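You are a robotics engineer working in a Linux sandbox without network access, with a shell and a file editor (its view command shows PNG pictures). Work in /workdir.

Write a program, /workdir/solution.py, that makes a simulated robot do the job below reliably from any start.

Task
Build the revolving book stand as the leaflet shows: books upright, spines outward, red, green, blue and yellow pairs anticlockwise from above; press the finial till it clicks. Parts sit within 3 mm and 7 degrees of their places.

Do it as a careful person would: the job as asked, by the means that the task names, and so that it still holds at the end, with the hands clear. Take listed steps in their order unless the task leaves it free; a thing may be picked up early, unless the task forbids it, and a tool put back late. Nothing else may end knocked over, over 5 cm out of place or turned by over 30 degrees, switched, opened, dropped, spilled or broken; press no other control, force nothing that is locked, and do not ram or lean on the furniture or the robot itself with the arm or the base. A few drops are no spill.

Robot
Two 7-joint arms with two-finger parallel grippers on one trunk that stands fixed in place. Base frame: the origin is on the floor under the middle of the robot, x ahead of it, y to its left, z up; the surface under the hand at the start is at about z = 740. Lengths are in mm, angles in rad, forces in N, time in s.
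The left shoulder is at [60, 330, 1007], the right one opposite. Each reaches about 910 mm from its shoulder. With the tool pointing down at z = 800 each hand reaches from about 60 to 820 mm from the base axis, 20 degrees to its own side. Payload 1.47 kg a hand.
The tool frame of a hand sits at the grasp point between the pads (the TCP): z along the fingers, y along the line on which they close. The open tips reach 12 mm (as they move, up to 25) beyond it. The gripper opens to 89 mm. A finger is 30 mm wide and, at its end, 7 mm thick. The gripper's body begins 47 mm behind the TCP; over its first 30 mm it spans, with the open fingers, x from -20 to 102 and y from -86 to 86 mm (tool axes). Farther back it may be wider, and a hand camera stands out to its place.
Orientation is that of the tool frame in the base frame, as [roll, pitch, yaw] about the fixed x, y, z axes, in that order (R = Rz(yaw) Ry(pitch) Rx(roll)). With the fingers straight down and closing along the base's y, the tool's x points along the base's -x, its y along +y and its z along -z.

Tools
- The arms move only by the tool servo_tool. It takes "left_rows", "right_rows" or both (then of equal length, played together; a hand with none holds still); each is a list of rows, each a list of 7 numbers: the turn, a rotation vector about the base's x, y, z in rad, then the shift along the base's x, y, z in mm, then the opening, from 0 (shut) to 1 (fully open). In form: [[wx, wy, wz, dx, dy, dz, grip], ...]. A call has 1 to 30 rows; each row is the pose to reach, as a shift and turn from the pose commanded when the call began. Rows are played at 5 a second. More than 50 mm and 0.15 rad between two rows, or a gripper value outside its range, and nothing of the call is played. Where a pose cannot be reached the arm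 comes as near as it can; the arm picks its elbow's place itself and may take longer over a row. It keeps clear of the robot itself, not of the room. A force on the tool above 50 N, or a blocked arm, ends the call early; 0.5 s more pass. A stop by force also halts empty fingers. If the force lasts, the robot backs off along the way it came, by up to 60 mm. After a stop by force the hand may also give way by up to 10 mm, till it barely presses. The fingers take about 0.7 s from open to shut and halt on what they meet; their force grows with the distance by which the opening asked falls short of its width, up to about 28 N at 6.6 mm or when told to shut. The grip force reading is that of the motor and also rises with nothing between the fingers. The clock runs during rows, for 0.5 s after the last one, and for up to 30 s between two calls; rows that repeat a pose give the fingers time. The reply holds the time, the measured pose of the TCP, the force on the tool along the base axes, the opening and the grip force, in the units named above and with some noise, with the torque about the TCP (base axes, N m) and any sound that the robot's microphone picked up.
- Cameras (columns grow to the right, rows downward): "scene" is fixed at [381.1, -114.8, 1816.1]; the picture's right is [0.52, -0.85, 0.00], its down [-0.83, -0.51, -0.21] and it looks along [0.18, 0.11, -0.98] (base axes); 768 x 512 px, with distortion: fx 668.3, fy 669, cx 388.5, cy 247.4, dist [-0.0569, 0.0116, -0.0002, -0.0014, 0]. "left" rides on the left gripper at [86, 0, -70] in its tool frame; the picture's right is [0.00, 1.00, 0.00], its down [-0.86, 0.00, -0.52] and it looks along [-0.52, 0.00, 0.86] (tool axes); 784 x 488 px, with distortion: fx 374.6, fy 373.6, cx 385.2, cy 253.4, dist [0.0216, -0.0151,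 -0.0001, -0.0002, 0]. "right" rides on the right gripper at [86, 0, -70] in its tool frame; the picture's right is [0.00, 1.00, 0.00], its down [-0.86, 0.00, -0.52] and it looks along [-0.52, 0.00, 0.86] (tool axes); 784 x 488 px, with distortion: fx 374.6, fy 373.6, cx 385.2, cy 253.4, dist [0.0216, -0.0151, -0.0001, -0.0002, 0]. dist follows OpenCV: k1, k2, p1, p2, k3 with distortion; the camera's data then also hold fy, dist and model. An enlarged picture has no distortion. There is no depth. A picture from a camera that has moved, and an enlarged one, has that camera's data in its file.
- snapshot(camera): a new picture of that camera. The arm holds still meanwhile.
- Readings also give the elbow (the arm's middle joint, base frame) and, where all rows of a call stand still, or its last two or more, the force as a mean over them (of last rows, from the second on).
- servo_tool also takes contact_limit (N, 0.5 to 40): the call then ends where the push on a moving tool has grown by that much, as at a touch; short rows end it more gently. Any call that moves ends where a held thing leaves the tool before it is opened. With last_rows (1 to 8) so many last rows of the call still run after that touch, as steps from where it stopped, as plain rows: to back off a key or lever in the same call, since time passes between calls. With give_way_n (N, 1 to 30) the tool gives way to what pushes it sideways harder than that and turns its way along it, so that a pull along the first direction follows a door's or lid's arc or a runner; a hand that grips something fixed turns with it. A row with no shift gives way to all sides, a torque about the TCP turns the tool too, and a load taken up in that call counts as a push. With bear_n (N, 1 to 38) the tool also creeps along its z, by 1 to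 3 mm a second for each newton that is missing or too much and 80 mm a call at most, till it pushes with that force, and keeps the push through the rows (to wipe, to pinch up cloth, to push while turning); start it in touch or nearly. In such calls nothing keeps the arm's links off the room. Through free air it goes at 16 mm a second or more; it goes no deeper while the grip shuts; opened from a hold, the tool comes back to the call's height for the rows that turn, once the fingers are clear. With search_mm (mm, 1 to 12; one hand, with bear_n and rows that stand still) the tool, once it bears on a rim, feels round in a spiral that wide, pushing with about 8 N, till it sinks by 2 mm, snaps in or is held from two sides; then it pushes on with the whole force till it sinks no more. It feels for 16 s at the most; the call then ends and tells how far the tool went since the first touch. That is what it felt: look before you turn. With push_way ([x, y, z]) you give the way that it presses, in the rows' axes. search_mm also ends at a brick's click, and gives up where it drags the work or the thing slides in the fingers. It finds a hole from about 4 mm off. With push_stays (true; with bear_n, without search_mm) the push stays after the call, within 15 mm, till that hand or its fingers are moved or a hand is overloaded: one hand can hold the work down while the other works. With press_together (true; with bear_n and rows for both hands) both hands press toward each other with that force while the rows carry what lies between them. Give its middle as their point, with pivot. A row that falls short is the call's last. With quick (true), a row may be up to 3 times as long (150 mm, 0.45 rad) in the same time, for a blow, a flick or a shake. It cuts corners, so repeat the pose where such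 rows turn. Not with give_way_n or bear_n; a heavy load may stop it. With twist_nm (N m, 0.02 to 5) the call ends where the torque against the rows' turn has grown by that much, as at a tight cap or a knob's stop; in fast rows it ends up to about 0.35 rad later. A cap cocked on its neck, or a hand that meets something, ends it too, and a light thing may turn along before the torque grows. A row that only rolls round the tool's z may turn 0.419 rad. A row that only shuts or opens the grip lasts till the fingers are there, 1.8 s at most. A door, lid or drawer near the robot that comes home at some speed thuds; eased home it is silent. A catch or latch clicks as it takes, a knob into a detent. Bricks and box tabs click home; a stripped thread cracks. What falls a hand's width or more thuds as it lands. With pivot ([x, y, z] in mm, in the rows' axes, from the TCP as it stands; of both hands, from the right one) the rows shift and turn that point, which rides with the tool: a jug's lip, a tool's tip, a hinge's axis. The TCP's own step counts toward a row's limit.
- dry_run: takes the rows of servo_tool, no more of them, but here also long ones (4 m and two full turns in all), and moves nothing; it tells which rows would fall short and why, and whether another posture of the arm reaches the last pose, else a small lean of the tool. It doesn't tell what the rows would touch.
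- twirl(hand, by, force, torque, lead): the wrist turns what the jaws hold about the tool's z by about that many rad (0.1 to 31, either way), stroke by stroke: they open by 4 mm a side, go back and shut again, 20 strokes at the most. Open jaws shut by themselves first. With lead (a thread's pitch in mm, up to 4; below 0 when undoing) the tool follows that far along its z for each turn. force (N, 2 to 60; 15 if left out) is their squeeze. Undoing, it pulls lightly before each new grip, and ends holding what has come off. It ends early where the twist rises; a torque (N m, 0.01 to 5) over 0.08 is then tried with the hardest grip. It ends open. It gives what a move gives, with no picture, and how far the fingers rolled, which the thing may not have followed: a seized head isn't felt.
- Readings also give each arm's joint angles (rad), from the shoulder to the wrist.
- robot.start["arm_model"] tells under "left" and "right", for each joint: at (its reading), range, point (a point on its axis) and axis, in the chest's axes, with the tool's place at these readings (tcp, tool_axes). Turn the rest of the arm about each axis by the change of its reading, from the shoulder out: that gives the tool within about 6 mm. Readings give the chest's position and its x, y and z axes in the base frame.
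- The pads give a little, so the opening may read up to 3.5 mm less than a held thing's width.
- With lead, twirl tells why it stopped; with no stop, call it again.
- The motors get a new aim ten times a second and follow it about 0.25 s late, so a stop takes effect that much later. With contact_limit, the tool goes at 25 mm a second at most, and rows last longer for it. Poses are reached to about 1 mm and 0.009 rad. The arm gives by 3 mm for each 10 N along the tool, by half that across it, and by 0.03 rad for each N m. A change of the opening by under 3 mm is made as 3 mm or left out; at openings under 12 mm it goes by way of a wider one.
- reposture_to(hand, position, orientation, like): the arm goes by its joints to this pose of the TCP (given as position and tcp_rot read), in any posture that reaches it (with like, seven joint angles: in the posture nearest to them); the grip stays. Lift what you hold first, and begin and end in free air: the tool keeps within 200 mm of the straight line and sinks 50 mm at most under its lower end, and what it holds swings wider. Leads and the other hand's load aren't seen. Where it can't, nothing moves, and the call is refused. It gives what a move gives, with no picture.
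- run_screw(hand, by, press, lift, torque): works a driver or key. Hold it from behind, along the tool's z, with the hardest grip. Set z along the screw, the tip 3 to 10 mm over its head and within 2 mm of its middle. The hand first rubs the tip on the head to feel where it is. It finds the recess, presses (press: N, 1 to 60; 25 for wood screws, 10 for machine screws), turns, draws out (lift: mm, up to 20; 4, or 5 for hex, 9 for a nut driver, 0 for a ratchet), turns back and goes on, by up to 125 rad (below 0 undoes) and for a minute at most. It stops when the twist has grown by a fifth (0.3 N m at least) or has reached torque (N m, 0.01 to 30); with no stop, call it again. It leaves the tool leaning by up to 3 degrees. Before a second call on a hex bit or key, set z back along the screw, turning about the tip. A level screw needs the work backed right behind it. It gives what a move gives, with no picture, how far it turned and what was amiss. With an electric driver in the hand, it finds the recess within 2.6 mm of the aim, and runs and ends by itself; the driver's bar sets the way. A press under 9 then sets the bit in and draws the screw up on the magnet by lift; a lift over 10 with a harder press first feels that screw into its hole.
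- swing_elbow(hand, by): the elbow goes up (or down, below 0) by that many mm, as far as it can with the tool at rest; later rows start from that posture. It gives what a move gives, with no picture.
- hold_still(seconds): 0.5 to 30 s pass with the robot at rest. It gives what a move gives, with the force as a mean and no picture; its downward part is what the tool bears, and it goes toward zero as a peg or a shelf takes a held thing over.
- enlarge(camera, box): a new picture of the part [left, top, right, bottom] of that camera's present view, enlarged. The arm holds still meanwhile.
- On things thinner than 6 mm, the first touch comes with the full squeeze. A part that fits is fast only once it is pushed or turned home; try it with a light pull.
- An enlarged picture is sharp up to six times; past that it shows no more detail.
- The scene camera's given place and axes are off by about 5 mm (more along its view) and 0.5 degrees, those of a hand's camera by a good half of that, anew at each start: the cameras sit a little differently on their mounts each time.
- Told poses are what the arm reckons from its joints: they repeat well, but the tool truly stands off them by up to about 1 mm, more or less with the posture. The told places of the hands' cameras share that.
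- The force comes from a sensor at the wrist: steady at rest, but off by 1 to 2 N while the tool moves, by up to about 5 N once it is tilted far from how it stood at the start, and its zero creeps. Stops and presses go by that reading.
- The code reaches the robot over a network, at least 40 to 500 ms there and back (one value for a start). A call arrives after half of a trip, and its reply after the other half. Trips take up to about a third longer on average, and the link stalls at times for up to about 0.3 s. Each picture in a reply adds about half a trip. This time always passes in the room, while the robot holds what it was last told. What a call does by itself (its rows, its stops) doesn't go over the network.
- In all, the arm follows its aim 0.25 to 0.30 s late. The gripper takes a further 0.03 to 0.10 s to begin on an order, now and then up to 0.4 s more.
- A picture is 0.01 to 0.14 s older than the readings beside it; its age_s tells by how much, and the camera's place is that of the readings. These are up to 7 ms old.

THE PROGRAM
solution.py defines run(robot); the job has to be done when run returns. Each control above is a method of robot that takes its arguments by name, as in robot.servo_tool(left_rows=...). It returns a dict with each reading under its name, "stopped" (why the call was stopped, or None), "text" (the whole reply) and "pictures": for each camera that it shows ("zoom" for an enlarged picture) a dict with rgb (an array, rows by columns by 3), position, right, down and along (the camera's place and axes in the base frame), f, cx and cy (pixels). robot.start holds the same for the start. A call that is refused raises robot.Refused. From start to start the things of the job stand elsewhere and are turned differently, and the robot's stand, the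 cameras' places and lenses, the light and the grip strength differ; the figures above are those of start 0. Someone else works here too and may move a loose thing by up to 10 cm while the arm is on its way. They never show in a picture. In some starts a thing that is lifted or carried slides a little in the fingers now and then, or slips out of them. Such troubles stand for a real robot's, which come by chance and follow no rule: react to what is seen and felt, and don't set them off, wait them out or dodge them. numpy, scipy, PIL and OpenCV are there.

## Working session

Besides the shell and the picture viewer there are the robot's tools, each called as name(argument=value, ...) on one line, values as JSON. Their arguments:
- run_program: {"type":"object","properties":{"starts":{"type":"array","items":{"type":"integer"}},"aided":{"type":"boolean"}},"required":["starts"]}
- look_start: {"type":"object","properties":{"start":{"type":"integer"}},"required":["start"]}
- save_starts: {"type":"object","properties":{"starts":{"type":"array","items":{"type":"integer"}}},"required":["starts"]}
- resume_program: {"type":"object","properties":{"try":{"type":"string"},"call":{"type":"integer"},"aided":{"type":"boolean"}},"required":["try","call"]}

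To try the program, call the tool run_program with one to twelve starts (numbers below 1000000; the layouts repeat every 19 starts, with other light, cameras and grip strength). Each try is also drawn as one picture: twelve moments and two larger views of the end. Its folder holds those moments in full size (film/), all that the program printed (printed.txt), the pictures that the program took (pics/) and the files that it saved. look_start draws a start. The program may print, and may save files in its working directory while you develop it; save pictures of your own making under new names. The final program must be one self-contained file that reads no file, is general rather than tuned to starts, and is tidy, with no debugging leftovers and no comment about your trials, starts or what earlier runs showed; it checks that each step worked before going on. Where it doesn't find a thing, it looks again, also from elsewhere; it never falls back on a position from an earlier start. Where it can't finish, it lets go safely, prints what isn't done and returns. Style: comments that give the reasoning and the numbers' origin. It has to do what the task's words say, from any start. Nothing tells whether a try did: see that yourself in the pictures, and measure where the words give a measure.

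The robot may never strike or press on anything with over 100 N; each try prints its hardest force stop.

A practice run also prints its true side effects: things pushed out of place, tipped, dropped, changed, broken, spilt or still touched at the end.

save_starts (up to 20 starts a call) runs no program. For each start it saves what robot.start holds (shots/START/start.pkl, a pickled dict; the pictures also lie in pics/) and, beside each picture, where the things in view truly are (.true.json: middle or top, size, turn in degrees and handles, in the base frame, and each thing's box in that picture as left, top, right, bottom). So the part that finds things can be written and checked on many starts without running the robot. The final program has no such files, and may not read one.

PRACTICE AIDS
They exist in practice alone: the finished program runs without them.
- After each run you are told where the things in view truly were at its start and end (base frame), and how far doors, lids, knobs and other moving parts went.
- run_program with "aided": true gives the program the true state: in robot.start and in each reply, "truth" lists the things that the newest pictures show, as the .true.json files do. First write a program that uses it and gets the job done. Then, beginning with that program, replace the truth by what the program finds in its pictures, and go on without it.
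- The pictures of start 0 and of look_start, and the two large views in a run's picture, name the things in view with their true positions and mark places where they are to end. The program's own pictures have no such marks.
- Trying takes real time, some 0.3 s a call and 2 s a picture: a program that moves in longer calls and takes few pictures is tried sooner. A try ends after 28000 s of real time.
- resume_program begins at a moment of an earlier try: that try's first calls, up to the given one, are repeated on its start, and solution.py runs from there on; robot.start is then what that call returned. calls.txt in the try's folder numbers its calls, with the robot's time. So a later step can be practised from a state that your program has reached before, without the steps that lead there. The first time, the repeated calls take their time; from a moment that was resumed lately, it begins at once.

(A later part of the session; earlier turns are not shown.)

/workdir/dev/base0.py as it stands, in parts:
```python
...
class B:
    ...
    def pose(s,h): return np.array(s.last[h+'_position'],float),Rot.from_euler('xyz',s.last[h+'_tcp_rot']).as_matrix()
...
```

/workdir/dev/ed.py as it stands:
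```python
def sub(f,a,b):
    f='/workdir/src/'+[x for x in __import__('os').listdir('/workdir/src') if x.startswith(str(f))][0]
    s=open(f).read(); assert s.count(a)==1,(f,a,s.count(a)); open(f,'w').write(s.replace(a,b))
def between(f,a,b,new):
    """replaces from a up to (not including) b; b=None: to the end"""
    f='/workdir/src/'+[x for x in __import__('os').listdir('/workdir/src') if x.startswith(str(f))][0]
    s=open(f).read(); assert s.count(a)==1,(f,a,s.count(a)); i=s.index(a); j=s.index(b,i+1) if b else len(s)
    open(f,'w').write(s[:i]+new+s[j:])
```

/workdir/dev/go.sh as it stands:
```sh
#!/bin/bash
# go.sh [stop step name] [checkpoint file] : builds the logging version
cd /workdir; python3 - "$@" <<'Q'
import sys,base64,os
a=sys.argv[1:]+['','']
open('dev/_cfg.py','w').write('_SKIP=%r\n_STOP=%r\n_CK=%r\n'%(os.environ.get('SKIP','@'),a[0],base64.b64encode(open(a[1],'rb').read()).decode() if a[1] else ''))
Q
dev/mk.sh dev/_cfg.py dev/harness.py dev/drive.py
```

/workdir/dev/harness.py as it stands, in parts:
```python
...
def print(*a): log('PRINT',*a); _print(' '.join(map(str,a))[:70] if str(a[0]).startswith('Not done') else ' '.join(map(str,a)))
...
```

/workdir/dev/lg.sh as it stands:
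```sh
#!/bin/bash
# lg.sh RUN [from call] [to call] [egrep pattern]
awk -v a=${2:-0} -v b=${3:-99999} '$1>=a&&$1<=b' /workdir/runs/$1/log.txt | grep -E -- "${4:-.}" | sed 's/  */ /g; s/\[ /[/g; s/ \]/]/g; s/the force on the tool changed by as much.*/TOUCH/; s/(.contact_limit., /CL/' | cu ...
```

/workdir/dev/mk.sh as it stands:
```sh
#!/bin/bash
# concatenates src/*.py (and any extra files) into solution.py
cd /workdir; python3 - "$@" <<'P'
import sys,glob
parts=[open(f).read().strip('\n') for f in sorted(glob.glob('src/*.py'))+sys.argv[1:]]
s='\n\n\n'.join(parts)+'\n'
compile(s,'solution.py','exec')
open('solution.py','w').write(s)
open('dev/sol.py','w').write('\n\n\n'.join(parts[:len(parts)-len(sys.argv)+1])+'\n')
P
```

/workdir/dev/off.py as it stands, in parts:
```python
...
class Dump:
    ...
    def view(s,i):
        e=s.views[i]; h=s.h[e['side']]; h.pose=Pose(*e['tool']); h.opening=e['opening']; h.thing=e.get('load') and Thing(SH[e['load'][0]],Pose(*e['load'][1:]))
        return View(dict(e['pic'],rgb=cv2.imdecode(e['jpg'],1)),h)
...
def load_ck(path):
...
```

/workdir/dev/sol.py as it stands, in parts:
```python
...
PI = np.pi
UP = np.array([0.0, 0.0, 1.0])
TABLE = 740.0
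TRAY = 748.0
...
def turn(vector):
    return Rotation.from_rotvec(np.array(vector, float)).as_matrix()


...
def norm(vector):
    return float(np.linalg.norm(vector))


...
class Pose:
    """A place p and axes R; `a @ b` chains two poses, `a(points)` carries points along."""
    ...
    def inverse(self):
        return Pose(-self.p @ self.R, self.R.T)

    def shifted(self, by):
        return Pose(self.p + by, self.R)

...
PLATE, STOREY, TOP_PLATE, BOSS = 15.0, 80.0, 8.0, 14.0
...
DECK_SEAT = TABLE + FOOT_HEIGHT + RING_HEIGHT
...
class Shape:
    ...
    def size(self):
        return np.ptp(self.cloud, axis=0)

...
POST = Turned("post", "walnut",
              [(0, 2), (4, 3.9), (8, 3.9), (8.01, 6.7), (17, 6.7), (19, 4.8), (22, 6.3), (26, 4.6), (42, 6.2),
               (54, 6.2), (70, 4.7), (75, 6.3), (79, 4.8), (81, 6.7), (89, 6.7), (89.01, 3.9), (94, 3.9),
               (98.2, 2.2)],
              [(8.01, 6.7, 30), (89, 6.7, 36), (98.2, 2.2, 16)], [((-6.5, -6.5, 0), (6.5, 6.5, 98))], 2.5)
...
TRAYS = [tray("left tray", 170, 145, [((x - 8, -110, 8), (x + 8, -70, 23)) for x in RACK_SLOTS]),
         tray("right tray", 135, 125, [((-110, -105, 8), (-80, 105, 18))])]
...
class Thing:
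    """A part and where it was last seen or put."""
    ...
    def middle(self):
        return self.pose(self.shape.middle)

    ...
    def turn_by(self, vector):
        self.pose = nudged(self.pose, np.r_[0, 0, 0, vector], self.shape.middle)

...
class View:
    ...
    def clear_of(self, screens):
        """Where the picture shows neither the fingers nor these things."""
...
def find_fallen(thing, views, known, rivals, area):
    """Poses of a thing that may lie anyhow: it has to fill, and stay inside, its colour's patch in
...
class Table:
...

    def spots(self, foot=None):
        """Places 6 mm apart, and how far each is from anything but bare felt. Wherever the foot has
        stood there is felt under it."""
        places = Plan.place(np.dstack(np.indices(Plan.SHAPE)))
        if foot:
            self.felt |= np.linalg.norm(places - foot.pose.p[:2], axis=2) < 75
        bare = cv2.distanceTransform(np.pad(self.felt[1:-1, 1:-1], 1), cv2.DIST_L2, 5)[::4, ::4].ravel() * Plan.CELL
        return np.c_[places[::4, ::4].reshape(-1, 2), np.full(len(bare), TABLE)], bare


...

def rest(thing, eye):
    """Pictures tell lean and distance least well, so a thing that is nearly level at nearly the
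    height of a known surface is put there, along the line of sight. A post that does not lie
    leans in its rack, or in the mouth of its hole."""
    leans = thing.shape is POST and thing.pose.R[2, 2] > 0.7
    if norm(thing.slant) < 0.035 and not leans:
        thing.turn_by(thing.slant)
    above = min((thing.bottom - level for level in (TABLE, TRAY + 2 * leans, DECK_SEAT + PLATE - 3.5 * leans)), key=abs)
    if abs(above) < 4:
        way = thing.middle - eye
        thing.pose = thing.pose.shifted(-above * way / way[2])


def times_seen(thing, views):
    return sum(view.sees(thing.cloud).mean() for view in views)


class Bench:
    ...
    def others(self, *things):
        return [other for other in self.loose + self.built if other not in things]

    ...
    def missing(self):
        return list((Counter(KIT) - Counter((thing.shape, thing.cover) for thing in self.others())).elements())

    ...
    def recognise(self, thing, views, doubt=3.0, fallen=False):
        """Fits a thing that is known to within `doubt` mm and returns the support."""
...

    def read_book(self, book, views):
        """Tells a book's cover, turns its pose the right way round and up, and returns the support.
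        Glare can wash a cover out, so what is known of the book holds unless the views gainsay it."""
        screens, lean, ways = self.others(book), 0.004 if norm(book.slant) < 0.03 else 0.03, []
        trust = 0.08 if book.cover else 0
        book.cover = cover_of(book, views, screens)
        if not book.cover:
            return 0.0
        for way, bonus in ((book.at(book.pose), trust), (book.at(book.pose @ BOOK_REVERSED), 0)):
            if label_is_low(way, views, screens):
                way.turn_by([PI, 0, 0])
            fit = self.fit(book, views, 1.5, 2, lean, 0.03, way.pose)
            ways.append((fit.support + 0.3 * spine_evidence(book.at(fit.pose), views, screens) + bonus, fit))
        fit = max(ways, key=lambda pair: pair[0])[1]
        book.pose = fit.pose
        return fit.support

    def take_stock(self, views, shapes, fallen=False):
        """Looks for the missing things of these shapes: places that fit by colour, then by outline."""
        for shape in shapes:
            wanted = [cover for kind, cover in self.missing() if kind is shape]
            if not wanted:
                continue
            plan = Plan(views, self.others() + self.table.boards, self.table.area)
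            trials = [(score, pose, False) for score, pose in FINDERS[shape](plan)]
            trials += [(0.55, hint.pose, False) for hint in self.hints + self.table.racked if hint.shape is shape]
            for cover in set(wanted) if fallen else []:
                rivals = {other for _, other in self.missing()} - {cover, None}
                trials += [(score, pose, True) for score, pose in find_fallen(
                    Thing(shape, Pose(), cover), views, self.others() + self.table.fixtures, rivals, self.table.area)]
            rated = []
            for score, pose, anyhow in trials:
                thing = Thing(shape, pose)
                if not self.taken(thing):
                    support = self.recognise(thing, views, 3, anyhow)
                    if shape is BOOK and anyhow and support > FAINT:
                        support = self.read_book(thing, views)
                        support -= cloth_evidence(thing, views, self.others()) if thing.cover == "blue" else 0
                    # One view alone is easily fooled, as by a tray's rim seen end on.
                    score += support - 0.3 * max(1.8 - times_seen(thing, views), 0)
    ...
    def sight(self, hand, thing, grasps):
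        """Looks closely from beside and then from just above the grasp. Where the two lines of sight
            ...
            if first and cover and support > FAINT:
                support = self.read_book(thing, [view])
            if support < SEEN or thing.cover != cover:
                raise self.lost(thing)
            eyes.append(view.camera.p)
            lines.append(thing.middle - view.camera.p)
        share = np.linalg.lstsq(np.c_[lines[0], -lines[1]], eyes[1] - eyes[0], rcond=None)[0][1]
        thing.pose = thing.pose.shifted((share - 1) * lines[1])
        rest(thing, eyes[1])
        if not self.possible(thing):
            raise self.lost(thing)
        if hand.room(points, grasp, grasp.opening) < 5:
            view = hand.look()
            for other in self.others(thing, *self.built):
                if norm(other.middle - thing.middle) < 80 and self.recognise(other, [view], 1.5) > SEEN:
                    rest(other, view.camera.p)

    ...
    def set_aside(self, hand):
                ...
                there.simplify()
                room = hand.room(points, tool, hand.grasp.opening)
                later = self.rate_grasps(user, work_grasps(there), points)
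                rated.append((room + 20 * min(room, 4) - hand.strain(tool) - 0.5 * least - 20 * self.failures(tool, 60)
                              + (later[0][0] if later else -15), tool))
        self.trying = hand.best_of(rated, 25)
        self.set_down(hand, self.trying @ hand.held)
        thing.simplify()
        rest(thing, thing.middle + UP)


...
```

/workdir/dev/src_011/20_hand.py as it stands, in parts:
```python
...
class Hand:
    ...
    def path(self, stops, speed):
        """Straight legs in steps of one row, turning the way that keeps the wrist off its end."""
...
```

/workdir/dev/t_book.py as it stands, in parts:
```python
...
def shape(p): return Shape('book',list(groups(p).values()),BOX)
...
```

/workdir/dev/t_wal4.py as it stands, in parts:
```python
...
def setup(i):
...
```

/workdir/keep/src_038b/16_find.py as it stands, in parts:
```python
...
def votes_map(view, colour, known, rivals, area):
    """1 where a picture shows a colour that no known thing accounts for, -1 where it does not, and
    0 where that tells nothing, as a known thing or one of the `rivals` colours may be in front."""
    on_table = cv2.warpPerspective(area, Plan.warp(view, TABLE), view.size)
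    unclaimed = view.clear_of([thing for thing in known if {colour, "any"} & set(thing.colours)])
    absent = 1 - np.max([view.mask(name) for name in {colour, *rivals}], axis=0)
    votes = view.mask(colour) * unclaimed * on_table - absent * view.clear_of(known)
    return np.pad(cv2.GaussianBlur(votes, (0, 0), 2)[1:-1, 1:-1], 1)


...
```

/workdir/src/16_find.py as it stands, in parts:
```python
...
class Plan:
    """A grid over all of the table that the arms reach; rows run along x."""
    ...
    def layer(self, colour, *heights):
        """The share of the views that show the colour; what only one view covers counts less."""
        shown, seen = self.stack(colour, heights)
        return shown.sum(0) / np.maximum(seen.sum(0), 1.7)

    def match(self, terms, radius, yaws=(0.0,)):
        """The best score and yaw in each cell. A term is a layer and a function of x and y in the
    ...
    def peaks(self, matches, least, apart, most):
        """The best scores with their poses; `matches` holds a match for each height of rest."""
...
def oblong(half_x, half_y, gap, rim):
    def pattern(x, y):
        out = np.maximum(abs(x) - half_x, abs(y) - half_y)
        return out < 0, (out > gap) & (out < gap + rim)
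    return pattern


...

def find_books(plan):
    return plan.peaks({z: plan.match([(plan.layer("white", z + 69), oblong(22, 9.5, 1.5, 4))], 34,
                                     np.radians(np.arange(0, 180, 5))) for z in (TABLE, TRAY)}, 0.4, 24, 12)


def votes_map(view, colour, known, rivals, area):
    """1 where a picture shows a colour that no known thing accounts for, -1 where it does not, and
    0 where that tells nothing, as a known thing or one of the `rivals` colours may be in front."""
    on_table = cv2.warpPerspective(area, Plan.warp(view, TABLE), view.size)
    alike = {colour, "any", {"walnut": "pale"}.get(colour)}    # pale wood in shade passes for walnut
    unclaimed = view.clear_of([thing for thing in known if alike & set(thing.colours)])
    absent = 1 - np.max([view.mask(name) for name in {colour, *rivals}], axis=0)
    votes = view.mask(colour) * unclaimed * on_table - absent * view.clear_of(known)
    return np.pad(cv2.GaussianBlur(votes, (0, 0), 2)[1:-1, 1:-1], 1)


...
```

```bash
cd /workdir/dev && export OMP_NUM_THREADS=1 OPENBLAS_NUM_THREADS=1 && cp ../keep/src_038b/16_find.py ../src/ && python - <<'E'
from ed import *
sub(16,'''    unclaimed = view.clear_of([thing for thing in known if {colour, "any"} & set(thing.colours)])
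''','''    alike = {colour, "any", {"walnut": "pale"}.get(colour)}    # pale wood in shade passes for walnut
    unclaimed = view.clear_of([thing for thing in known if alike & set(thing.colours)])
''')
sub(16,'''def find_books(plan):''','''def find_lying_posts(plan):
    """One that has rolled between the books shows only piecemeal, which a plan puts together."""
    lying = Pose(7 * UP, turn([0, PI / 2, 0])) @ Pose(-POST.middle)
    matches = {z: plan.match([(plan.layer("walnut", z + 7), oblong(46, 5, 4, 6))], 58, np.radians(np.arange(0, 180, 5)))
               for z in (TABLE, TRAY)}
    return [(0.45 + 0.5 * score, pose @ lying) for score, pose in plan.peaks(matches, 0.2, 20, 8)]


def find_books(plan):''')
E
./mk.sh; cat > t_wal5.py <<'E'
from t_wal4 import *
rows=[]
for i in map(int,sys.argv[1:]):
    J,views,true=setup(i)
    plan=Plan(views,J.others()+J.table.fixtures,J.table.area); t0=time.time()
    res=find_lying_posts(plan); out=[]
    for s,p in res:
        t=Thing(POST,p); sup=J.recognise(t,views,3,True); out.append("%.2f %d %.2f->%.2f %d"%(s,norm(p(POST.middle)-true.middle),abs(p.R[:,2]@true.pose.R[:,2]),sup,norm(t.middle-true.middle)))
    print(i,out,round(time.time()-t0,1))
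    c=((true.middle[:2]-Plan.LOW)/Plan.CELL).astype(int); L=plan.layer('walnut',TRAY+7)
    rows.append(np.uint8(255*L[c[0]-100:c[0]+100,c[1]-100:c[1]+100]))
cv2.imwrite('a.png',np.hstack(rows))
E
timeout 560 python t_wal5.py 4 5 6 7 0 1 9
```

```text
4 ['0.71 209 0.36->0.22 209', '0.69 197 0.36->0.22 197', '0.67 185 0.36->0.18 185', '0.65 225 0.28->0.34 227', '0.65 40 0.19->0.23 40', '0.64 175 0.19->0.19 175', '0.64 450 0.10->0.30 451', '0.64 7 1.00->0.66 1'] 3.2
5 ['0.70 2 1.00->0.67 1', '0.66 426 0.28->0.33 424', '0.65 23 0.99->0.35 23', '0.64 406 0.28->0.29 403', '0.63 459 0.19->0.46 454', '0.62 387 0.36->0.27 387', '0.62 18 1.00->0.31 15', '0.61 163 0.28->0.22 163'] 3.2
6 ['0.66 213 0.28->0.36 214', '0.66 167 0.28->0.36 169', '0.65 3 0.99->0.51 2', '0.65 259 0.28->0.37 261', '0.64 246 0.28->0.33 246', '0.64 163 0.28->0.42 163', '0.64 262 0.28->0.31 263', '0.63 174 0.28->0.40 173'] 3.2
7 ['0.70 1 1.00->0.65 1', '0.66 319 0.28->0.36 319', '0.65 23 0.99->0.32 24', '0.64 19 1.00->0.31 16', '0.63 387 0.28->0.31 391', '0.63 337 0.28->0.37 335', '0.63 410 0.19->0.32 411', '0.63 43 0.10->0.15 43'] 3.3
0 ['0.90 0 1.00->0.68 0', '0.78 20 1.00->0.29 14', '0.78 20 1.00->0.27 25', '0.72 391 0.99->0.35 393', '0.72 355 0.98->0.54 355', '0.70 357 0.98->0.55 357', '0.69 376 0.98->0.56 375', '0.69 337 0.98->0.53 337'] 3.0
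1 ['0.92 1 1.00->0.69 0', '0.80 22 1.00->0.26 22', '0.80 19 1.00->0.30 15', '0.73 289 0.29->0.30 290', '0.70 355 0.45->0.29 355', '0.70 42 1.00->0.21 42', '0.69 40 1.00->0.28 38', '0.69 367 0.45->0.23 367'] 3.8
9 ['0.84 3 1.00->0.76 0', '0.74 24 1.00->0.41 16', '0.74 17 1.00->0.31 16', '0.69 37 1.00->0.33 33', '0.68 264 0.71->0.25 264', '0.65 44 1.00->0.20 44', '0.64 342 0.71->0.25 342', '0.63 375 0.77->0.34 374'] 3.4
```

View /workdir/dev/a.png

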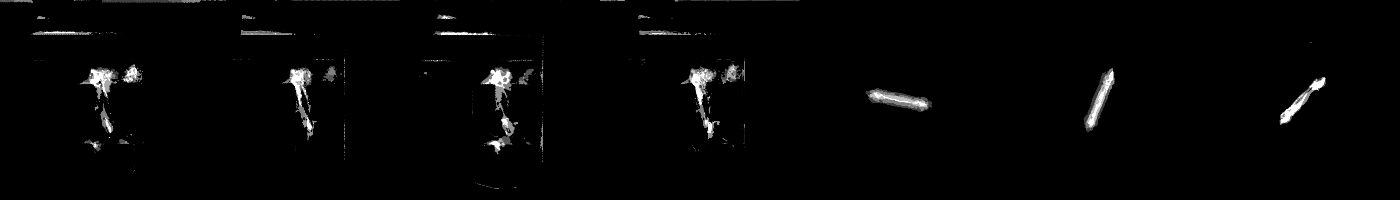

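```bash
cd /workdir/dev && export OMP_NUM_THREADS=1 OPENBLAS_NUM_THREADS=1 && python - <<'E'
from ed import *
sub(16,'''    """One that has rolled between the books shows only piecemeal, which a plan puts together."""''','''    """One that has rolled between the books shows only piecemeal, which a plan puts together.
    A tray's rim looks much the same there, so the score is kept low and the outline has to decide."""''')
sub(16,'(0.45 + 0.5 * score, pose @ lying) for score, pose in plan.peaks(matches, 0.2, 20, 8)','(0.22 + 0.5 * score, pose @ lying) for score, pose in plan.peaks(matches, 0.2, 30, 12)')
sub(30,'''            for cover in set(wanted) if fallen else []:
                rivals = {other for _, other in self.missing()} - {cover, None}
                trials += [(score, pose, True) for score, pose in find_fallen(
                    Thing(shape, Pose(), cover), views, self.others() + self.table.fixtures, rivals, self.table.area)]
''','''            for cover in set(wanted) if fallen else []:
                known, rivals = self.others() + self.table.fixtures, {other for _, other in self.missing()} - {cover, None}
                poses = find_fallen(Thing(shape, Pose(), cover), views, known, rivals, self.table.area)
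                poses += find_lying_posts(Plan(views, known, self.table.area)) if shape is POST else []
                trials += [(score, pose, True) for score, pose in poses]
''')
E
./mk.sh; cat > t_wal6.py <<'E'
from t_wal4 import *
for i in map(int,sys.argv[1:]):
    J,views,true=setup(i); keep=list(J.loose); res=[]
    for rep in range(3):
        J.loose=list(keep); t0=time.time(); J.take_stock(views,[POST],True)
        res.append([(round(norm(t.middle-true.middle),1),abs(t.pose.R[:,2]@true.pose.R[:,2]).round(2).item()) for t in J.loose if t not in keep])
    print(i,res,round(time.time()-t0),flush=True)
E
(timeout 560 python t_wal6.py 4 5 6 7 0 > a.log 2>&1 &  timeout 560 python t_wal6.py 1 2 8 9 14 > b.log 2>&1; wait); cat a.log b.log
```

```text
4 [[(1.3, 1.0)], [(1.3, 1.0)], [(1.3, 1.0)]] 12
5 [[(1.3, 1.0)], [(1.3, 1.0)], [(1.3, 1.0)]] 14
6 [[], [], []] 11
7 [[(1.4, 1.0)], [(1.4, 1.0)], [(1.4, 1.0)]] 12
Traceback (most recent call last):
  File "/workdir/dev/t_wal6.py", line 5, in <module>
    J.loose=list(keep); t0=time.time(); J.take_stock(views,[POST],True)
                                        ~~~~~~~~~~~~^^^^^^^^^^^^^^^^^^^
  File "/workdir/dev/sol.py", line 1493, in take_stock
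    trials += [(0.55, hint.pose, False) for hint in self.hints + self.table.racked if hint.shape is shape]
                                                                 ^^^^^^^^^^^^^^^^^
AttributeError: 'Table' object has no attribute 'racked'
1 [[(0.0, 1.0)], [(0.6, 1.0)], [(0.6, 1.0)]] 10
2 [[(0.1, 1.0)], [(0.1, 1.0)], [(0.1, 1.0)]] 13
8 [[(13.0, 0.96)], [(12.3, 0.88)], [(19.1, 0.94)]] 10
9 [[(0.1, 1.0)], [(0.8, 1.0)], [(0.8, 1.0)]] 9
14 [[(0.1, 1.0)], [(0.1, 1.0)], [(0.0, 1.0)]] 8
```

```bash
cd /workdir && W=190 dev/lg.sh 038_start135 186 204 '.' | head -50
```

```text
186 290 . l ser 5 [0. 0. -6.8] CL4) -> [504.2, -0.4, 863.7] F [-0.2, -0.7, -0.2] o 4.80 j357 [0.44 -0.21 2.35] 
187 292 . l ser 6 [0. 0. -8.] CL4) -> [504.0, -0.5, 858.3] F [0.1, -0.2, 0.6] o 4.80 j357 [0.44 -0.22 2.36] {'stopped': "stopped in row 6 (left hand): TOUCH
187 292 LOWER partition None [503.86 -0.61 770.46] 771.90
188 293 . l ser 1 [0. 0. 0.] -> [503.9, -0.5, 858.2] F [0.1, -0.2, -0.1] o 16.70 j357 [0.44 -0.22 2.36] 
189 294 . l ser 3 [0. 0. 87.8] -> [504.1, -0.5, 946.7] F [0.2, -0.2, 0.1] o 16.70 j357 [0.45 -0.15 2.31] 
190 294 fit#180 partition [51] s=0.95 [504.18 -0.18 771.78] yaw -90.10 lean [-0.34 -0.3] step [-0.4 0.24 -0.12] [0.14 0.38 0.11]
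190 294 STEP partition 3
191 296 . l ser 7 [-200.7 145.4 -0.2] -> [303.1, 145.4, 945.3] F [0.3, -0.1, 0.0] o 16.70 j357 [0.37 0.23 2.02] 
192 296 fit#181 partition [52] s=0.70 [348.81 146.99 748.59] yaw 90.12 lean [-0.2 -0.46] step [1.43 -0.26 1.17] [-0.58 -0.59 -0.12]
193 298 . l ser 3 [45.1 1.3 0.1] -> [348.6, 146.7, 945.7] F [-0.1, -0.1, 0.0] o 16.70 j357 [0.36 0.17 2.] 
194 299 . l ser 3 [0. -0. -63.2] -> [348.6, 145.8, 882.4] F [-0.2, -0.1, 0.1] o 16.70 j357 [0.4 0.17 2.01] 
195 299 fit#182 partition [53] s=0.89 [348.5 144.95 747.95] yaw 90.36 lean [-0.37 -0.01] step [-1.69 0.45 -0.63] [-0.16 0.45 0.24]
195 299 PICK partition [348.2 147.68 753.06] yaw 90.36 lean [-0. -0.] up [0. -0. 1.] bottom 753.16 grasp [348.2 147.68 840.67] yaw -89.64 lean [0. 0.] w 5.00 room 15.00 cost 0.00 set 0.00
196 300 . l ser 2 [-0.4 1.3 -12.] -> [347.7, 147.9, 870.8] F [-0.1, -0.3, 0.0] o 16.70 j357 [0.41 0.16 2.01] 
197 302 . l ser 7 [0.1 -0. -30.] CL5) -> [348.9, 147.6, 841.2] F [0.1, -0.2, 0.1] o 16.70 j357 [0.43 0.14 2.03] 
198 303 . l ser 1 [0. 0. 0.] -> [348.9, 147.7, 841.2] F [0.1, -0.1, 0.3] o 4.80 j357 [0.42 0.15 2.02] 
199 303 fit#183 partition [54] s=0.62 [348.32 146.93 753.25] yaw 89.97 lean [0.28 0.23] step [-0.42 0.31 0.13] [0.12 0.22 -0.17]
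200 304 . l ser 2 [-0. -0. 4.] -> [348.6, 147.8, 844.8] F [0.0, -0.1, -0.2] o 4.80 j357 [0.42 0.16 2.01] 
201 305 . l ser 2 [-0. -0. 8.] -> [348.5, 147.5, 852.9] F [0.0, 0.0, -0.3] o 4.80 j357 [0.41 0.16 2.01] 
202 306 . l ser 3 [-0. -0. 16.] -> [348.6, 147.4, 868.7] F [0.0, -0.2, -0.3] o 4.80 j357 [0.41 0.17 2.] 
203 308 . l ser 3 [0. 0. 82.6] -> [348.4, 147.7, 951.4] F [-0.1, 0.1, -0.3] o 4.80 j357 [0.36 0.18 1.98] 
204 312 . l ser 20 [34.5 -46.8 0.] -> [382.8, 100.3, 951.6] F [0.4, -0.5, 0.3] o 4.80 j357 [0.07 0.02 -0.59] 
```

```bash
cd /workdir && cat dev/lg.sh; for r in runs/02[237]_* runs/03[148]_*; do f=$(ls $r/*.txt | grep -v -e calls -e printed | head -1); grep -h " PICK " $f | awk -v r=$(basename $r) '{for(i=1;i<=NF;i++) if($i=="bottom") b=$(i+1); if (b!="748.00" && b!="740.00" && b!="750.00") print r,$0}' | sed 's/ grasp.*//' ; done | cut -c1-170; cat runs/02[237]_*/log.txt runs/03[148]_*/log.txt | grep -c " PICK "
```

```text
#!/bin/bash
# lg.sh RUN [from call] [to call] [egrep pattern]
awk -v a=${2:-0} -v b=${3:-99999} '$1>=a&&$1<=b' /workdir/runs/$1/log.txt | grep -E -- "${4:-.}" | sed 's/  */ /g; s/\[ /[/g; s/ \]/]/g; s/the force on the tool changed by as much.*/TOUCH/; s/(.contact_limit., /CL/' | cut -c1-${W:-200}
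022_start69 802 1260 PICK finial [505.44  16.8  780.12] yaw -87.16 lean [  2.84 -87.16] up [-1.  0.  0.] bottom 769.12
022_start70 790 1262 PICK yellow book [ 580.56 -531.04  735.36] yaw -175.73 lean [0. 0.] up [0. 0. 1.] bottom 735.36
022_start71 869 1445 PICK top deck [429.45  47.24 763.84] yaw 179.96 lean [-0.  0.] up [-0.  0.  1.] bottom 763.84
022_start73 385 760 PICK partition [ 343.08 -321.13  732.53] yaw 89.96 lean [-4.23  1.29] up [-0.02 -0.07  1.  ] bottom 731.87
022_start73 931 1652 PICK yellow book [475.23  27.51 781.  ] yaw -89.92 lean [ 0. -0.] up [-0. -0.  1.] bottom 781.00
023_start82 300 685 PICK partition [433.36 217.24 753.64] yaw 86.37 lean [0. 0.] up [-0.  0.  1.] bottom 753.74
027_start88 248 437 PICK partition [490.19 147.54 755.49] yaw 87.89 lean [0. 0.] up [-0.  0.  1.] bottom 755.59
031_start112 532 726 PICK green book [ 653.91 -337.54  735.35] yaw -62.79 lean [ 0. -0.] up [-0. -0.  1.] bottom 735.35
031_start113 784 1338 PICK yellow book [ 646.35 -406.5   735.92] yaw -100.34 lean [-0. -0.] up [-0.  0.  1.] bottom 735.92
031_start122 793 1138 PICK yellow book [509.59  -5.58 781.  ] yaw -87.39 lean [-0.  0.] up [0. 0. 1.] bottom 781.00
038_start129 162 272 PICK partition [350.47 120.18 752.98] yaw 87.69 lean [-0. -0.] up [ 0. -0.  1.] bottom 753.08
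038_start131 547 979 PICK green book [ 652.4  -336.1   735.58] yaw -62.57 lean [-0.  0.] up [0. 0. 1.] bottom 735.58
038_start135 195 299 PICK partition [348.2  147.68 753.06] yaw 90.36 lean [-0. -0.] up [ 0. -0.  1.] bottom 753.16
038_start135 423 535 PICK partition [348.01 145.79 769.97] yaw 89.73 lean [-0.  0.] up [-0. -0.  1.] bottom 770.07
038_start135 766 957 PICK partition [437.71 144.4  766.44] yaw 176.66 lean [-89.85  -0.07] up [-0.04 -1.    0.  ] bottom 762.97
038_start135 983 1232 PICK red book [ 511.3  -266.12  752.47] yaw 170.85 lean [-0. -0.] up [-0. -0.  1.] bottom 752.47
1394
```

```bash
cd /workdir/dev && export OMP_NUM_THREADS=1 OPENBLAS_NUM_THREADS=1 && cat > t_lev.py <<'E'
from off import *
import re,os
for r in sorted(glob.glob('/workdir/runs/02[37]_*')+glob.glob('/workdir/runs/03[148]_*')):
    cks=sorted((int(re.findall(r'ck_(\d+)',p)[0]),p) for p in glob.glob(r+'/ck_*.pkl'))
    if len(cks)<7: continue
    J=load_ck(cks[6][1]); trays=[f for f in J.table.fixtures if f.shape in TRAYS]
    for l in open(r+'/log.txt'):
        m=re.search(r'PICK (.*?) \[(.*?)\].*bottom (\S+)',l)
        if m:
            p=np.array(m[2].split(),float); b=float(m[3])
            inside=max([(t.shape.size[:2]/2-abs(t.pose.inverse()(p)[:2])).min() for t in trays])
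            if (b==740 and inside>0) or (b in(748,750) and inside<0): print(os.path.basename(r),l.split()[0],m[1],p,b,round(inside),len(trays))
E
timeout 500 python t_lev.py
```

```text
023_start76 449 partition [598.63  79.33 752.05] 748.0 -29 2
023_start76 475 partition [605.83  77.94 758.51] 748.0 -30 2
038_start133 897 post [631.75 181.78 746.7 ] 740.0 74 2
```

```bash
cd /workdir/dev && python - <<'E'
from ed import *
between(30,'def rest(thing, eye):','def times_seen(','')
sub(30,'''    def read_book(self''','''    def rest(self, thing, eye):
        """Pictures tell lean and distance least well, so a thing that is nearly level at nearly the
        height of a known surface is put there, along the line of sight. A post that does not lie
        leans in its rack, or in the mouth of its hole."""
        leans, level = thing.shape is POST and thing.pose.R[2, 2] > 0.7, norm(thing.slant) < 0.035
        if level and not leans:
            thing.turn_by(thing.slant)
        floors = [TABLE] * (not self.table.in_tray(thing.middle)) + [TRAY + 2 * leans, DECK_SEAT + PLATE - 3.5 * leans]
        above, way = min(thing.bottom - floors, key=abs), thing.middle - eye
        if abs(above) < (8 if level else 4):
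            thing.pose = thing.pose.shifted(-above * way / way[2])

    def read_book(self''')
sub(30,'        rest(thing, eyes[1])','        self.rest(thing, eyes[1])')
sub(30,'                    rest(other,','                    self.rest(other,')
sub(30,'        rest(thing, thing.middle + UP)','        self.rest(thing, thing.middle + UP)')
sub(16,'''    def spots(self, foot=None):''','''    def in_tray(self, place):
        return any((abs(fixture.pose.inverse()(place)) < fixture.shape.size / 2 - 10)[:2].all()
                   for fixture in self.fixtures if fixture.shape in TRAYS)

    def spots(self, foot=None):''')
E
./mk.sh; grep -n "[^.]rest(" ../src/*.py; cd ..; W=200 dev/lg.sh 038_start133 0 9999 'PRINT' | head -30
```

```text
../src/25_grasp.py:82:def ways_to_rest(thing):
../src/25_grasp.py:119:        ups = [(cost, thing.pose.R @ up) for up, cost in rests or ways_to_rest(thing)]
../src/30_bench.py:95:    def rest(self, thing, eye):
138 247 PRINT partition 1, attempt 1: the partition is not where it was seen
181 349 PRINT partition 1, attempt 2: the partition is not where it was seen
230 458 PRINT partition 1, attempt 3: the partition is not where it was seen
274 562 PRINT partition 1, attempt 4: the partition is not where it was seen
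706 1118 PRINT blue book 1, attempt 1: the fingers met something on their way to the blue book
728 1185 PRINT blue book 1, attempt 2: the fingers met something on their way to the post
758 1250 PRINT blue book 1, attempt 3: the fingers met something on their way to the post
780 1296 PRINT blue book 1, attempt 4: the fingers met something on their way to the post
811 1363 PRINT blue book 1, attempt 5: the fingers met something on their way to the post
860 1417 PRINT blue book 1, attempt 6: the post slipped out of the fingers
902 1480 PRINT blue book 1, attempt 7: the fingers met something on their way to the post
923 1508 PRINT blue book 1, attempt 8: the post is not where it was seen
994 1608 PRINT blue book 1, attempt 9: the fingers met something on their way to the blue book
1008 1632 PRINT blue book 1, attempt 10: the fingers met something on their way to the blue book
1021 1657 PRINT blue book 1, attempt 11: the fingers met something on their way to the blue book
1036 1684 PRINT blue book 1, attempt 12: the fingers met something on their way to the blue book
1036 1684 PRINT Not done: blue book 1, blue book 2, yellow book 1, yellow book 2, checking the posts, checking yellow book 2, checking yellow book 1, checking blue book 2, checking blue book 1, checki
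```

```bash
cd /workdir && ls runs/038_start129/ck_3*.pkl && W=160 dev/lg.sh 038_start129 370 420 'PRINT|STEP' && dev/go.sh "green book 1" runs/038_start129/ck_380.pkl && cat dev/drive.py && cat dev/x_resync.py
```

```text
runs/038_start129/ck_326.pkl
runs/038_start129/ck_380.pkl
380 545 STEP post 4
384 549 PRINT post 4, attempt 1: the post is not where it was seen
420 656 PRINT post 4, attempt 2: no post is in sight
import re as _re, io as _io, zlib as _zl
_SH={s.name:s for s in (FOOT,RING,LOWER_DECK,TOP_DECK,PARTITION,POST,FINIAL,BOOK,LEAFLET,*TRAYS)}
class _P(_pk.Pickler):
    def persistent_id(s,o):
        if isinstance(o,Shape): return o.name
        if isinstance(o,_Spy): return 'robot'
def _vget(s):
    d=dict(s.__dict__); d.pop('smooth'); d.pop('masks',None); d['rgb']=cv2.imencode('.jpg',s.rgb,[1,95])[1]; return d
def _vset(s,d):
    s.__dict__.update(d); s.rgb=cv2.imdecode(d['rgb'],1); s.smooth=cv2.GaussianBlur(s.rgb.astype(np.float32),(0,0),0.9); s.masks={}
View.__getstate__=_vget; View.__setstate__=_vset
import sys as _sys, types as _ty
_m=_ty.ModuleType('_ck'); _sys.modules['_ck']=_m
for _c in (Job,Hand,View,Pose,Thing,Grasp,Table): _c.__module__='_ck'; setattr(_m,_c.__name__,_c)
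def _wrap(cls,name,show):
    f=getattr(cls,name)
    def g(s,*a,**k):
        r=f(s,*a,**k); log(name.upper(),*show(s,r,*a)); return r
    setattr(cls,name,g)
_wrap(Bench,'restock',lambda s,r,*a:['missing',[(k.name,c) for k,c in s.missing() if k in a[2]],len(s.table.fixtures),'; '.join('%s %s %.0f%s'%(t,t.pose.p.round(),np.degrees(t.pose.yaw),'' if t.stands else ' up %s'%t.pose.R[2]) for t in s.loose[::-1] if t.shape in a[2])])
_pick=Bench.pick
def _pick2(s,h,t):
    g=s.trying
    log('PICK',t,ps(t.pose),'up',t.pose.R[2],'bottom',float(t.bottom),*(['grasp',ps(g),'w',float(g.width),'room',float(h.room(s.obstacles(t),g,g.opening)),'cost',float(g.cost),'set',float(g.set_tilt)] if g else []))
    return _pick(s,h,t)
Bench.pick=_pick2
_wrap(Job,'see_finial',lambda s,r,*a:[float(r)])
_wrap(Bench,'calibrate_on',lambda s,r,h,d:[h.mount.p,np.degrees(turn_vector(h.mount.R))])
_sl=Bench.see_load
def _sl2(s,h):
    was=h.held
    try: _sl(s,h)
    finally: log('SEE_LOAD',h.thing,'n',len(h.trace.edges),'moved',h.held.p-was.p,np.degrees(turn_vector(h.held.R@was.R.T)))
Bench.see_load=_sl2
_wrap(Hand,'lower',lambda s,r,*a:[s.thing,r,s.thing.pose.p,float(a[0])])
_wrap(Hand,'settle',lambda s,r,*a:[ps(a[0].inverse()@s.thing.pose)])
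_wrap(Job,'see_book',lambda s,r,*a:[ps(r)])
_att=Job.attempt
def _attempt(s,name,hand,step):
    if name==_STOP: raise SystemExit
    if _re.search(_SKIP,name): return True
    log('STEP',name)
    tr=s.__dict__.pop('troubles')
    b=_io.BytesIO(); _P(b).dump((s,name,_N[0])); open('ck_%d.pkl'%_N[0],'wb').write(b.getvalue())
    s.troubles=tr
    return _att(s,name,hand,step)
Job.attempt=_attempt
def run(robot):
    robot=_Spy(robot)
    if _CK:
        class U(_pk.Unpickler):
            def persistent_load(s,i): return robot if i=='robot' else _SH[i]
        import base64
        job,first,_N[0]=U(_io.BytesIO(base64.b64decode(_CK))).load()
        job.troubles=Trouble,robot.Refused,ValueError,IndexError,cv2.error
    else: job,first=Job(robot),None
    try:
        steps=list(job.steps()); k=[n for n,_,_ in steps].index(first) if first else 0
        if hasattr(job,'work'): job.work(steps[k:])
        else:
            for st in steps[k:]: job.attempt(*st)
    except SystemExit: pass
    except Trouble as t: print(t)
    except Exception: print(_tb.format_exc()[-700:])
    _dump([job.left,job.right])
_cal=calibrate
def calibrate(*a):
    r=_cal(*a); log('MISFIT',r[1]); return r
Grasp.by_touch=0.0; Grasp.askew=False
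_w=Job.work
def _w2(s,steps):
    for h in (s.left,s.right):
        h.thing=None; h.read(s.robot.start); h.aim=h.pose; h.asked_opening=h.opening
    _pre(s)
    return _w(s,steps)
Job.work=_w2
def _pre(s):
    f=s.loose_ones(FINIAL)[0]; s.left.rise(); s.loose.remove(f); s.look_round(s.left,np.array([535.,-19,750]))
```

resume_program(try="038_start129", call=380)

```text
start 129: the program ran to its end; ended at 1632 s after 645 calls; force stops 0; side effects: none; picture: runs/039_start129/film.png
truly, at the start (base frame, mm): weighted foot middle [532.0, -87.0, 818.0], turned -48.0 degrees; bearing ring middle [540.0, 116.0, 752.0], turned -92.0 degrees; lower deck middle [568.0, 263.0, 795.0], turned -92.0 degrees; top deck middle [402.0, 268.0, 759.0], turned -92.0 degrees; partition middle [350.0, 122.0, 792.0], turned -92.0 degrees; turned post middle [380.0, -241.0, 799.0], turned -90.0 degrees; miniature book middle [555.0, -296.0, 783.0], turned -87.0 degrees; miniature book middle [318.0, -340.0, 775.0], turned 165.0 degrees; partition middle [392.0, 120.0, 792.0], turned -92.0 degrees; turned post middle [380.0, -297.0, 799.0], turned -90.0 degrees; miniature book middle [463.0, -238.0, 783.0], turned -94.0 degrees; miniature book middle [652.0, -341.0, 775.0], turned -119.0 degrees; partition middle [434.0, 119.0, 792.0], turned -92.0 degrees; turned post middle [380.0, -353.0, 799.0], turned -90.0 degrees; miniature book middle [463.0, -412.0, 783.0], turned -88.0 degrees; miniature book middle [555.0, -238.0, 783.0], turned -92.0 degrees
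truly, at the end (base frame, mm): weighted foot middle [521.0, -70.0, 818.0], turned -46.0 degrees; bearing ring middle [521.0, -70.0, 762.0], turned -82.0 degrees; lower deck middle [521.0, -69.0, 814.0], turned -93.0 degrees; top deck middle [402.0, 268.0, 759.0], turned -92.0 degrees; partition middle [563.0, -84.0, 816.0], turned -3.0 degrees; turned post middle [459.0, -2.0, 821.0], turned 20.0 degrees; miniature book middle [475.0, -107.0, 816.0], turned -93.0 degrees; miniature book middle [476.0, -74.0, 816.0], turned -93.0 degrees; partition middle [537.0, -26.0, 816.0], turned 87.0 degrees; turned post middle [454.0, -131.0, 821.0], turned -2.0 degrees; miniature book middle [671.0, -455.0, 775.0], turned -120.0 degrees; miniature book middle [652.0, -341.0, 775.0], turned -119.0 degrees; partition middle [479.0, -51.0, 815.0], turned -3.0 degrees; turned post middle [583.0, -137.0, 822.0], turned 146.0 degrees; miniature book middle [463.0, -412.0, 783.0], turned -88.0 degrees; miniature book middle [516.0, -249.0, 783.0], turned -75.0 degrees
post 4, attempt 1: the post is not where it was seen
post 4, attempt 2: the post does not sit in its place
post 4, attempt 3: the post does not sit in its place
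post 4, attempt 4: the post is not where it was seen
post 4, attempt 5: the post does not sit in its place
post 4, attempt 6: the post does not sit in its place
post 4, attempt 7: the post does not sit in its place
post 4, attempt 8: the post is not where it was seen
post 4, attempt 9: the post does not sit in its place
```

```bash
cd /workdir && W=210 dev/lg.sh 039_start129 380 1100 'PRINT|STEP|PICK|LOWER' | head -70; ls runs/039_start129
```

```text
380 0 STEP post 4
384 549 PRINT post 4, attempt 1: the post is not where it was seen
406 617 PICK yellow book [462.72 -295.46 748.] yaw -178.85 lean [-0. -0.] up [-0. -0. 1.] bottom 748.00 grasp [462.72 -295.46 824.92] yaw -178.85 lean [0. 0.] w 24.00 room 12.53 cost 0.00 set 0.00
421 642 LOWER yellow book None [502.55 -573.8 739.77] 740.08
436 664 PICK green book [462.86 -237.17 748.] yaw 176.05 lean [-0. -0.] up [-0. -0. 1.] bottom 748.00 grasp [462.86 -237.17 824.92] yaw 176.05 lean [0. 0.] w 24.00 room 15.00 cost 0.00 set 0.00
452 692 LOWER green book None [670.7 -453.93 739.93] 740.16
463 703 PICK post [412.19 -283.15 754.7] yaw 15.59 lean [74.41 15.59] up [-1. 0. 0.] bottom 748.00 grasp [452.64 -271.86 777.86] yaw -164.41 lean [41.04 10.56] w 13.40 room 15.00 cost 8.98 set -0.82
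488 738 LOWER post None [579.22 -139. 769.96] 773.38
493 742 PRINT post 4, attempt 2: the post does not sit in its place
512 785 PICK post [561.58 -155.74 743.78] yaw -68.29 lean [20.51 -61.65] up [-0.95 -0. 0.32] bottom 740.00 grasp [573.97 -186.86 779.37] yaw 111.71 lean [-0. -0.] w 13.40 room 3.59 cost 6.96 set -0.33
528 817 LOWER post None [339.97 -555.66 748.53] 747.21
539 826 PICK post [338.59 -554.71 746.7] yaw -30.01 lean [59.99 -30.01] up [-1. 0. 0.] bottom 740.00 grasp [374.95 -575.71 769.86] yaw 149.99 lean [36.18 -19.93] w 13.40 room 15.00 cost 8.98 set -0.82
563 861 LOWER post None [579.87 -139.46 770.9] 773.24
568 865 PRINT post 4, attempt 3: the post does not sit in its place
588 903 PICK post [555.8 -150.61 745.1] yaw -64.88 lean [24.65 -62.84] up [-0.98 -0. 0.19] bottom 740.00 grasp [562.89 -174.74 766.14] yaw 90.00 lean [0. 0.] w 13.00 room 3.44 cost 15.52 set 0.00
608 948 LOWER post None [409.76 -540.75 745.22] 745.10
614 954 PRINT post 4, attempt 4: the post is not where it was seen
631 984 PICK post [421.34 -557.81 746.7] yaw -150.06 lean [-60.06 -29.94] up [-1. 0. -0.] bottom 740.00 grasp [374.49 -584.79 769.68] yaw -150.06 lean [36.2 19.89] w 13.40 room 15.00 cost 8.88 set -0.82
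656 1020 LOWER post None [582.63 -137.07 768.77] 773.06
661 1024 PRINT post 4, attempt 5: the post does not sit in its place
677 1079 PICK post [553.62 -154.06 743.79] yaw -75.52 lean [13.71 -66.58] up [-0.95 -0. 0.32] bottom 740.00 grasp [562. -186.52 779.27] yaw 104.48 lean [-0. -0.] w 13.40 room 7.32 cost 6.96 set -0.32
693 1112 LOWER post None [339.44 -555.47 748.05] 746.97
704 1121 PICK post [338.02 -554.48 746.7] yaw -30.06 lean [59.94 -30.06] up [-1. 0. 0.] bottom 740.00 grasp [374.36 -575.52 769.86] yaw 149.94 lean [36.15 -19.97] w 13.40 room 15.00 cost 8.98 set -0.82
727 1155 LOWER post None [582.42 -136.59 771.87] 772.97
732 1159 PRINT post 4, attempt 6: the post does not sit in its place
752 1203 PICK post [626. -82.85 746.7] yaw -35.90 lean [54.1 -35.9] up [-1. -0. -0.] bottom 740.00 grasp [655.18 -103.97 766.33] yaw -35.90 lean [-0. -0.] w 13.40 room 9.98 cost 6.49 set -0.00
768 1239 LOWER post None [339.16 -555.05 746.52] 746.90
779 1248 PICK post [340.01 -555.15 746.7] yaw -29.85 lean [60.15 -29.85] up [-1. 0. 0.] bottom 740.00 grasp [376.43 -576.05 769.86] yaw 150.15 lean [36.24 -19.83] w 13.40 room 15.00 cost 8.98 set -0.82
802 1281 LOWER post None [582.07 -136.49 769.74] 773.24
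807 1285 PRINT post 4, attempt 7: the post does not sit in its place
826 1335 PICK post [705.4 -159.22 746.7] yaw 139.92 lean [-49.92 40.08] up [-1. 0. -0.] bottom 740.00 grasp [653.34 -115.43 766.33] yaw 139.92 lean [-0. -0.] w 13.40 room 11.65 cost 9.97 set -0.00
841 1369 LOWER post None [340.51 -555.81 746.51] 746.69
851 1378 PRINT post 4, attempt 8: the post is not where it was seen
868 1415 PICK post [309.59 -637.92 746.7] yaw -33.85 lean [56.15 -33.85] up [-1. -0. 0.] bottom 740.00 grasp [344.47 -661.31 769.86] yaw 146.15 lean [34.48 -22.32] w 13.40 room 15.00 cost 8.98 set -0.82
895 1452 LOWER post None [582.4 -136.82 770.24] 773.16
900 1456 PRINT post 4, attempt 9: the post does not sit in its place
920 1497 PICK post [703.12 -191.71 746.7] yaw 112.25 lean [-22.25 67.75] up [-1. -0. 0.] bottom 740.00 grasp [683.15 -142.91 770.37] yaw -67.75 lean [9.48 -23.74] w 13.40 room 7.83 cost 8.35 set 1.12
945 1532 LOWER post None [582.43 -136.77 771.89] 772.61
948 1534 STEP red book 1
955 1543 PICK red book [317.51 -339.27 740.] yaw 75.55 lean [-0. -0.] up [0. 0. 1.] bottom 740.00 grasp [322.38 -320.39 816.92] yaw -104.45 lean [0. 0.] w 24.00 room 15.00 cost 0.00 set 0.00
973 1565 LOWER red book None [453.6 -73.1 780.64] 780.57
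985 1580 STEP red book 2
991 1589 PICK red book [554.94 -295.31 748.] yaw -176.87 lean [-0. -0.] up [-0. -0. 1.] bottom 748.00 grasp [535.47 -296.38 824.92] yaw -176.87 lean [0. 0.] w 24.00 room 6.24 cost 0.00 set 0.00
1012 1612 LOWER red book None [451.55 -104.77 780.39] 780.70
calls.txt
ck_380.pkl
ck_948.pkl
ck_985.pkl
dump.pkl
film
film.png
log.txt
pics
printed.txt
solution.py
```

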